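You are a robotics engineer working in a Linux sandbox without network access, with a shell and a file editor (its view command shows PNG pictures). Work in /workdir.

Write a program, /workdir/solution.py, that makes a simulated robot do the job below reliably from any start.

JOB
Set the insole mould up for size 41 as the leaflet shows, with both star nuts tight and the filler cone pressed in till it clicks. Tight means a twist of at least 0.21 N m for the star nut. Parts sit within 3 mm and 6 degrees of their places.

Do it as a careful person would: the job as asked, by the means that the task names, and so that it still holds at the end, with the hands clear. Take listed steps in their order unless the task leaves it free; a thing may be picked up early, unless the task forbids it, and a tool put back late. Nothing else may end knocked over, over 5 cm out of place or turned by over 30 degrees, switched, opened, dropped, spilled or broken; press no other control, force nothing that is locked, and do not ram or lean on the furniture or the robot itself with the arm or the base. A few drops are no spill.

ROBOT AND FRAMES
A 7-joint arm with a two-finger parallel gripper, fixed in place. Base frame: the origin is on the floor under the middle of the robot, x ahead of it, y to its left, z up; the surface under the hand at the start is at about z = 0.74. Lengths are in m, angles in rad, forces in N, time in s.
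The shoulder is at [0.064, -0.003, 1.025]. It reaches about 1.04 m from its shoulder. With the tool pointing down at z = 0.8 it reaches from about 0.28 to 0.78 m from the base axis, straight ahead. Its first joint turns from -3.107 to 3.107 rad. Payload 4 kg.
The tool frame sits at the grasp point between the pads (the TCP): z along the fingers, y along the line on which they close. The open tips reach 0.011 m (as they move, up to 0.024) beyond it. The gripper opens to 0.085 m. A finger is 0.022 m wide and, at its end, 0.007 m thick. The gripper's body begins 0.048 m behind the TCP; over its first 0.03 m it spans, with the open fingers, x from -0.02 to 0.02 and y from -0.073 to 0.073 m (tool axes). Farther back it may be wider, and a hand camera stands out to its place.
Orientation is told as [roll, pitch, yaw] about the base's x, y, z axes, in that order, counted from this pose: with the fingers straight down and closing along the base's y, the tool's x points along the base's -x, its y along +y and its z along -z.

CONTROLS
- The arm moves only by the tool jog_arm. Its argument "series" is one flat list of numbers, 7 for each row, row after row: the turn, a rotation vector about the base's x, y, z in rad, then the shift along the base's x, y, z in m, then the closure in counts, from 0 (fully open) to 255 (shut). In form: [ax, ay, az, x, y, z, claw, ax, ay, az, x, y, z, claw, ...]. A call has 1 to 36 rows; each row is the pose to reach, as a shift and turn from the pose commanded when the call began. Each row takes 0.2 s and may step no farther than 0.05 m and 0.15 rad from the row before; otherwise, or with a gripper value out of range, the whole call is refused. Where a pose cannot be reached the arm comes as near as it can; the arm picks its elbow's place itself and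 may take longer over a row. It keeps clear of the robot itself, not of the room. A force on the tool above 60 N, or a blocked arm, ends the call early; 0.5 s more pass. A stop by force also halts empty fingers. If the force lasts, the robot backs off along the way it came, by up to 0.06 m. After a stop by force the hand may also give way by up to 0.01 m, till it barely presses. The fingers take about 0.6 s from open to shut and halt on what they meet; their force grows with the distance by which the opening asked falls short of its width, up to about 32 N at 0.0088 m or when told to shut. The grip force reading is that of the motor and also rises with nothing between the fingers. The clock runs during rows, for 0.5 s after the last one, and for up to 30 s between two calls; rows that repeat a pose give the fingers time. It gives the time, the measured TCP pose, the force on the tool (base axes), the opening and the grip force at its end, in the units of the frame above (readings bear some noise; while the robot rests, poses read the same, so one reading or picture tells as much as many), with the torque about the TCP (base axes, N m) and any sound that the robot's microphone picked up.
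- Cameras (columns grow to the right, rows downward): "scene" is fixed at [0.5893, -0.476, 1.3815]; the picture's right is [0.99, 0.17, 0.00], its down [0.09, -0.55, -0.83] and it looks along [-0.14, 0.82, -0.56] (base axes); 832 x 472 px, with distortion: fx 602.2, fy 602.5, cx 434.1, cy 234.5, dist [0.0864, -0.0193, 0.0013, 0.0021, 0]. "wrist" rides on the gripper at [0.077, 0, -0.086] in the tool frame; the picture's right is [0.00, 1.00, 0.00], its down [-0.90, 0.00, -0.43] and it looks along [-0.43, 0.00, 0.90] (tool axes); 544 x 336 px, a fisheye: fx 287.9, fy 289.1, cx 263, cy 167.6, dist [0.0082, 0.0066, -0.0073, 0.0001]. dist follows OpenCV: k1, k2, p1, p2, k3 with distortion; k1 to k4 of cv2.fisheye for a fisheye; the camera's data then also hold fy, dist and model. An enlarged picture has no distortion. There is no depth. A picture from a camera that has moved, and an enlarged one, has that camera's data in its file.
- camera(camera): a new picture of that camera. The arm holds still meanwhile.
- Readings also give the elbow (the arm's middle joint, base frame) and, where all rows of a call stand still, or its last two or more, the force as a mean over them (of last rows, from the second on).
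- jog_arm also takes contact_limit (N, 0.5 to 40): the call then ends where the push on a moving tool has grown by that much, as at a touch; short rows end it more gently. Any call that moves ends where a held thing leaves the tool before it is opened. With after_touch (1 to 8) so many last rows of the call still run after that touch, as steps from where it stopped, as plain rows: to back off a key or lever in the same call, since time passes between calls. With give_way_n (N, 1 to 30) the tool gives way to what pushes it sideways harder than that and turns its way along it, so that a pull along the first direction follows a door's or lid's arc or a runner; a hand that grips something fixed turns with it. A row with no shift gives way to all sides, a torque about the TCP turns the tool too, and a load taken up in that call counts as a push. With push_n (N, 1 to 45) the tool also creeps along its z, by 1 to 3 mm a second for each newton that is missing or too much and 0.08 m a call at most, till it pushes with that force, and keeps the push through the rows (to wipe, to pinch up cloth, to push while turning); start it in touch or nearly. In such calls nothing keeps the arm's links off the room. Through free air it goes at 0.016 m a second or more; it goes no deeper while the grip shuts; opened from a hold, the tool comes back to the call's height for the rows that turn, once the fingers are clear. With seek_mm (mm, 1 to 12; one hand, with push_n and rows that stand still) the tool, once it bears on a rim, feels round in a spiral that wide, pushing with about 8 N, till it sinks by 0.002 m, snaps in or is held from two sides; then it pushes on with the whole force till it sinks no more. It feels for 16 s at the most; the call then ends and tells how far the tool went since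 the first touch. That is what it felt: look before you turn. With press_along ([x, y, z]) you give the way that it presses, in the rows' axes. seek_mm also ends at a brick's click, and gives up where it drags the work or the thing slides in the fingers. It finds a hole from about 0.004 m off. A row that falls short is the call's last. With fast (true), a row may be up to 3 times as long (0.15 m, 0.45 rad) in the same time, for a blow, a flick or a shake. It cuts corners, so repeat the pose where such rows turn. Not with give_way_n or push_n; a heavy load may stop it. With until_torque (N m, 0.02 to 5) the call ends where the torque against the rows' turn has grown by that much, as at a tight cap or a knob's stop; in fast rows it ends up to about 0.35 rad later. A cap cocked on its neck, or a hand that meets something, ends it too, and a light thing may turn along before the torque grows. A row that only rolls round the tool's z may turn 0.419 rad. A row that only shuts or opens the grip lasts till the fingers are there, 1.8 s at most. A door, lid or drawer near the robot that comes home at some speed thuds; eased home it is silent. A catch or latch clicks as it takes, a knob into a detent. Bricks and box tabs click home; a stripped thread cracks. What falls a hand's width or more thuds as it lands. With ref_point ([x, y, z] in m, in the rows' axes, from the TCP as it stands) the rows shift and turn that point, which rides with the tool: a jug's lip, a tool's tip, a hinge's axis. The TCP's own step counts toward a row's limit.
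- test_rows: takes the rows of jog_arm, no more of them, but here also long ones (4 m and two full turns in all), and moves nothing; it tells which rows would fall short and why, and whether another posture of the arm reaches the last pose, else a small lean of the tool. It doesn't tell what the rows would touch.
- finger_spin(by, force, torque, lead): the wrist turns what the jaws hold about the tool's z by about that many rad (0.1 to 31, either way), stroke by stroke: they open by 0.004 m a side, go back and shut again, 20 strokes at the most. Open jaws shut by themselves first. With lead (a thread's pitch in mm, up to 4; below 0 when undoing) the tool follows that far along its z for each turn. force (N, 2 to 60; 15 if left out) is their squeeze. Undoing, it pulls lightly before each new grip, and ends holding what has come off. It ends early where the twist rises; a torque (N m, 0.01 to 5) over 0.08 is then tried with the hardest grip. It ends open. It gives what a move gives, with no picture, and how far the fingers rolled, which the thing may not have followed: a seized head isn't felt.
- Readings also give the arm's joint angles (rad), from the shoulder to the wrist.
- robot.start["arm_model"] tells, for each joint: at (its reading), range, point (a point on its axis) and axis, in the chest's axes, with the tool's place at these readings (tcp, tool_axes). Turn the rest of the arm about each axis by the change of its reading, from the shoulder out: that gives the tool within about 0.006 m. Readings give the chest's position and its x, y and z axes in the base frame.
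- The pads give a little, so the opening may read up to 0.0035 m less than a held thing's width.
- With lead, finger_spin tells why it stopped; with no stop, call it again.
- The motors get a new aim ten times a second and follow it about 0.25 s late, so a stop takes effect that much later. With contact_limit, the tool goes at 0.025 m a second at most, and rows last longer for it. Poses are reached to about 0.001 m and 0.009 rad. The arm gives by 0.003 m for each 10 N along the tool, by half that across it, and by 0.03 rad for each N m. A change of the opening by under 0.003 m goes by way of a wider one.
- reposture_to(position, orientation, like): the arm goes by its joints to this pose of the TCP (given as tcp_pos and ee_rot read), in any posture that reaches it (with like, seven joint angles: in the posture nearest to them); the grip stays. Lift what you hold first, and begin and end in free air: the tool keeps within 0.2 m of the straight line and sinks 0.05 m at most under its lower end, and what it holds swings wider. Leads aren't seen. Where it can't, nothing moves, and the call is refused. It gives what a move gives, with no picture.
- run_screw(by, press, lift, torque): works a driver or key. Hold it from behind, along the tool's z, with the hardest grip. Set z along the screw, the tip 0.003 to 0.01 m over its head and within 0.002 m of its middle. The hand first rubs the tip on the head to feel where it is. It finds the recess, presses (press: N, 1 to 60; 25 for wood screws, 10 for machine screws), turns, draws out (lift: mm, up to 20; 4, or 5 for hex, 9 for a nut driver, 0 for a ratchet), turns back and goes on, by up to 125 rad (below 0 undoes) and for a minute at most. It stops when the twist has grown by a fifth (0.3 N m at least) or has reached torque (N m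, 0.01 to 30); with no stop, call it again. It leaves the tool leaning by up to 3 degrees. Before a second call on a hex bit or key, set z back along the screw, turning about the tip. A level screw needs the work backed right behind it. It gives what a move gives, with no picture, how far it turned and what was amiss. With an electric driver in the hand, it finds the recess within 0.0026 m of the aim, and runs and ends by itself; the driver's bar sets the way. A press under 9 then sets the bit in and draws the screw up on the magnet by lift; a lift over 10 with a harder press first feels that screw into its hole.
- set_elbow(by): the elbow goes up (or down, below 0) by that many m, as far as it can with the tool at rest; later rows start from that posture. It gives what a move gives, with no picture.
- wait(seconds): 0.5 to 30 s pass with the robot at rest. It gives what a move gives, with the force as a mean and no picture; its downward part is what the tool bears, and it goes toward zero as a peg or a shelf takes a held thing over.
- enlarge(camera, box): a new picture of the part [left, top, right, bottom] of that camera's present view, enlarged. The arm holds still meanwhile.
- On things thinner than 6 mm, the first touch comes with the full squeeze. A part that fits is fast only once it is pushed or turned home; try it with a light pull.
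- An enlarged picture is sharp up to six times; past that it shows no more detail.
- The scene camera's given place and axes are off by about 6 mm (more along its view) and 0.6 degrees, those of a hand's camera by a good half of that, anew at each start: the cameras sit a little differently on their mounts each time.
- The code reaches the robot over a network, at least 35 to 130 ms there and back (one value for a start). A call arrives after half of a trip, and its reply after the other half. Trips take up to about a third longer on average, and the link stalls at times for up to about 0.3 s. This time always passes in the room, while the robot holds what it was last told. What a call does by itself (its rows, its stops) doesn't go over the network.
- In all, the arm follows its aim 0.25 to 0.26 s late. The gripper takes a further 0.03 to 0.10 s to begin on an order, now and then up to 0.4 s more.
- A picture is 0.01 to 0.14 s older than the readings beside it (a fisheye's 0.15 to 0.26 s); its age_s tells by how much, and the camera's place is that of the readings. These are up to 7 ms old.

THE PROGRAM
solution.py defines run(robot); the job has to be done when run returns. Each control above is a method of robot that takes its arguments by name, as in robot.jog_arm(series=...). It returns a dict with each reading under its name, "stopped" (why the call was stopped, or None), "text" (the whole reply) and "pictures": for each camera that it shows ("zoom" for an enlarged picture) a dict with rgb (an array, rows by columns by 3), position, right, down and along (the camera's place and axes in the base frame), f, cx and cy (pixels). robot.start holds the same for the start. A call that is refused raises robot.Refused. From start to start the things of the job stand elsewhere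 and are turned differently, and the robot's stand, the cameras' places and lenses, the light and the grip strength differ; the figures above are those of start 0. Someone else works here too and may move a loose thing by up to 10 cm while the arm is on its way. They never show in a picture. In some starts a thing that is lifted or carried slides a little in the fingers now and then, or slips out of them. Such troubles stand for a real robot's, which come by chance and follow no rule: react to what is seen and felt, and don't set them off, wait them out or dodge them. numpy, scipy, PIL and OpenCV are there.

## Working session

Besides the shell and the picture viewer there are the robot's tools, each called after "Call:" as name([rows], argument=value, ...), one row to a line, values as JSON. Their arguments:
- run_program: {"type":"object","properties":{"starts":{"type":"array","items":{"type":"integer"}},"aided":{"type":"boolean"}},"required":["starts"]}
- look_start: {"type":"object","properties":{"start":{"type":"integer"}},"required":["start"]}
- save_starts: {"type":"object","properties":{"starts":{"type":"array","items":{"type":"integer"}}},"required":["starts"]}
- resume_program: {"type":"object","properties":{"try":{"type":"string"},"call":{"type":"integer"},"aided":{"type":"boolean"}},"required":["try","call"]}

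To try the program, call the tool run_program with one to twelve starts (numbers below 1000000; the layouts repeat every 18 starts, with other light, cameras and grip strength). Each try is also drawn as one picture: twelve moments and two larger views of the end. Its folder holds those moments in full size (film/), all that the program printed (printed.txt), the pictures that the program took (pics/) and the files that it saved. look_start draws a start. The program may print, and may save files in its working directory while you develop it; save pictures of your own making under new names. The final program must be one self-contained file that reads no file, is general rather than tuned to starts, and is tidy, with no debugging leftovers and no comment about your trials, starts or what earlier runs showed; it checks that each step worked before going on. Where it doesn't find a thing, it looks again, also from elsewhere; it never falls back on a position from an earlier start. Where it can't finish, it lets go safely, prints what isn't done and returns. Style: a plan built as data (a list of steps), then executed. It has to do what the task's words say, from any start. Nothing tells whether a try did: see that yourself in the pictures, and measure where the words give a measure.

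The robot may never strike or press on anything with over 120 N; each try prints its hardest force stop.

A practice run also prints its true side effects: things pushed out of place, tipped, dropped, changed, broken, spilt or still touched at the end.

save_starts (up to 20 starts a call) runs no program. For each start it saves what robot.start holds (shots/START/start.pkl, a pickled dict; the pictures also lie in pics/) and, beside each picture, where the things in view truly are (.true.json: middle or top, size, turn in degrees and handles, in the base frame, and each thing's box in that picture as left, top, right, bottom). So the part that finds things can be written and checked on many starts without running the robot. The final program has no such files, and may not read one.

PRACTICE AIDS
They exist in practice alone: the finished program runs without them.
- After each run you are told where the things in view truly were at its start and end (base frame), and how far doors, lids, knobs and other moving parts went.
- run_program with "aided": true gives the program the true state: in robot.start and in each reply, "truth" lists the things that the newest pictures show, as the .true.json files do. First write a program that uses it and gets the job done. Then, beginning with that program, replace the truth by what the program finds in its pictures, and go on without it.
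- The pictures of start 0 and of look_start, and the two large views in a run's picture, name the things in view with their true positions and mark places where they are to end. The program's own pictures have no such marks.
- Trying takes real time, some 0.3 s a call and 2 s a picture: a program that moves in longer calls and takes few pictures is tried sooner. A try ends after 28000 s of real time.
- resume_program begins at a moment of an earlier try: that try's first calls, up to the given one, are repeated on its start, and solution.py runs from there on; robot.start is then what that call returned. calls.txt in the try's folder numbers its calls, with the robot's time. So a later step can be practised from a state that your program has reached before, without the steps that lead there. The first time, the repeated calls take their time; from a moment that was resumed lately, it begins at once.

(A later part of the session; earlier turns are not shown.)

View /workdir/runs/049_start182/film.png

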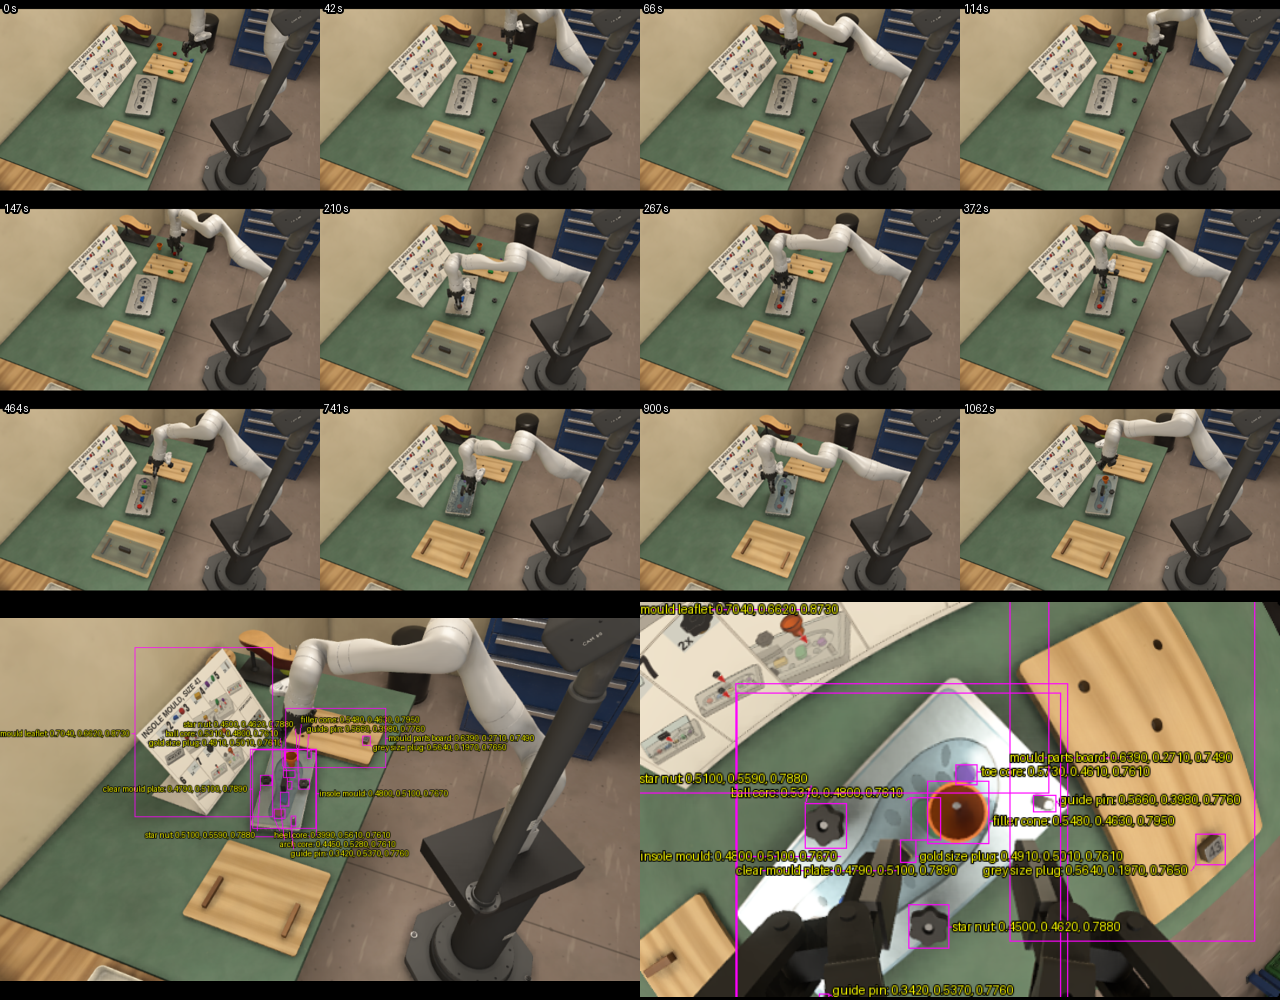

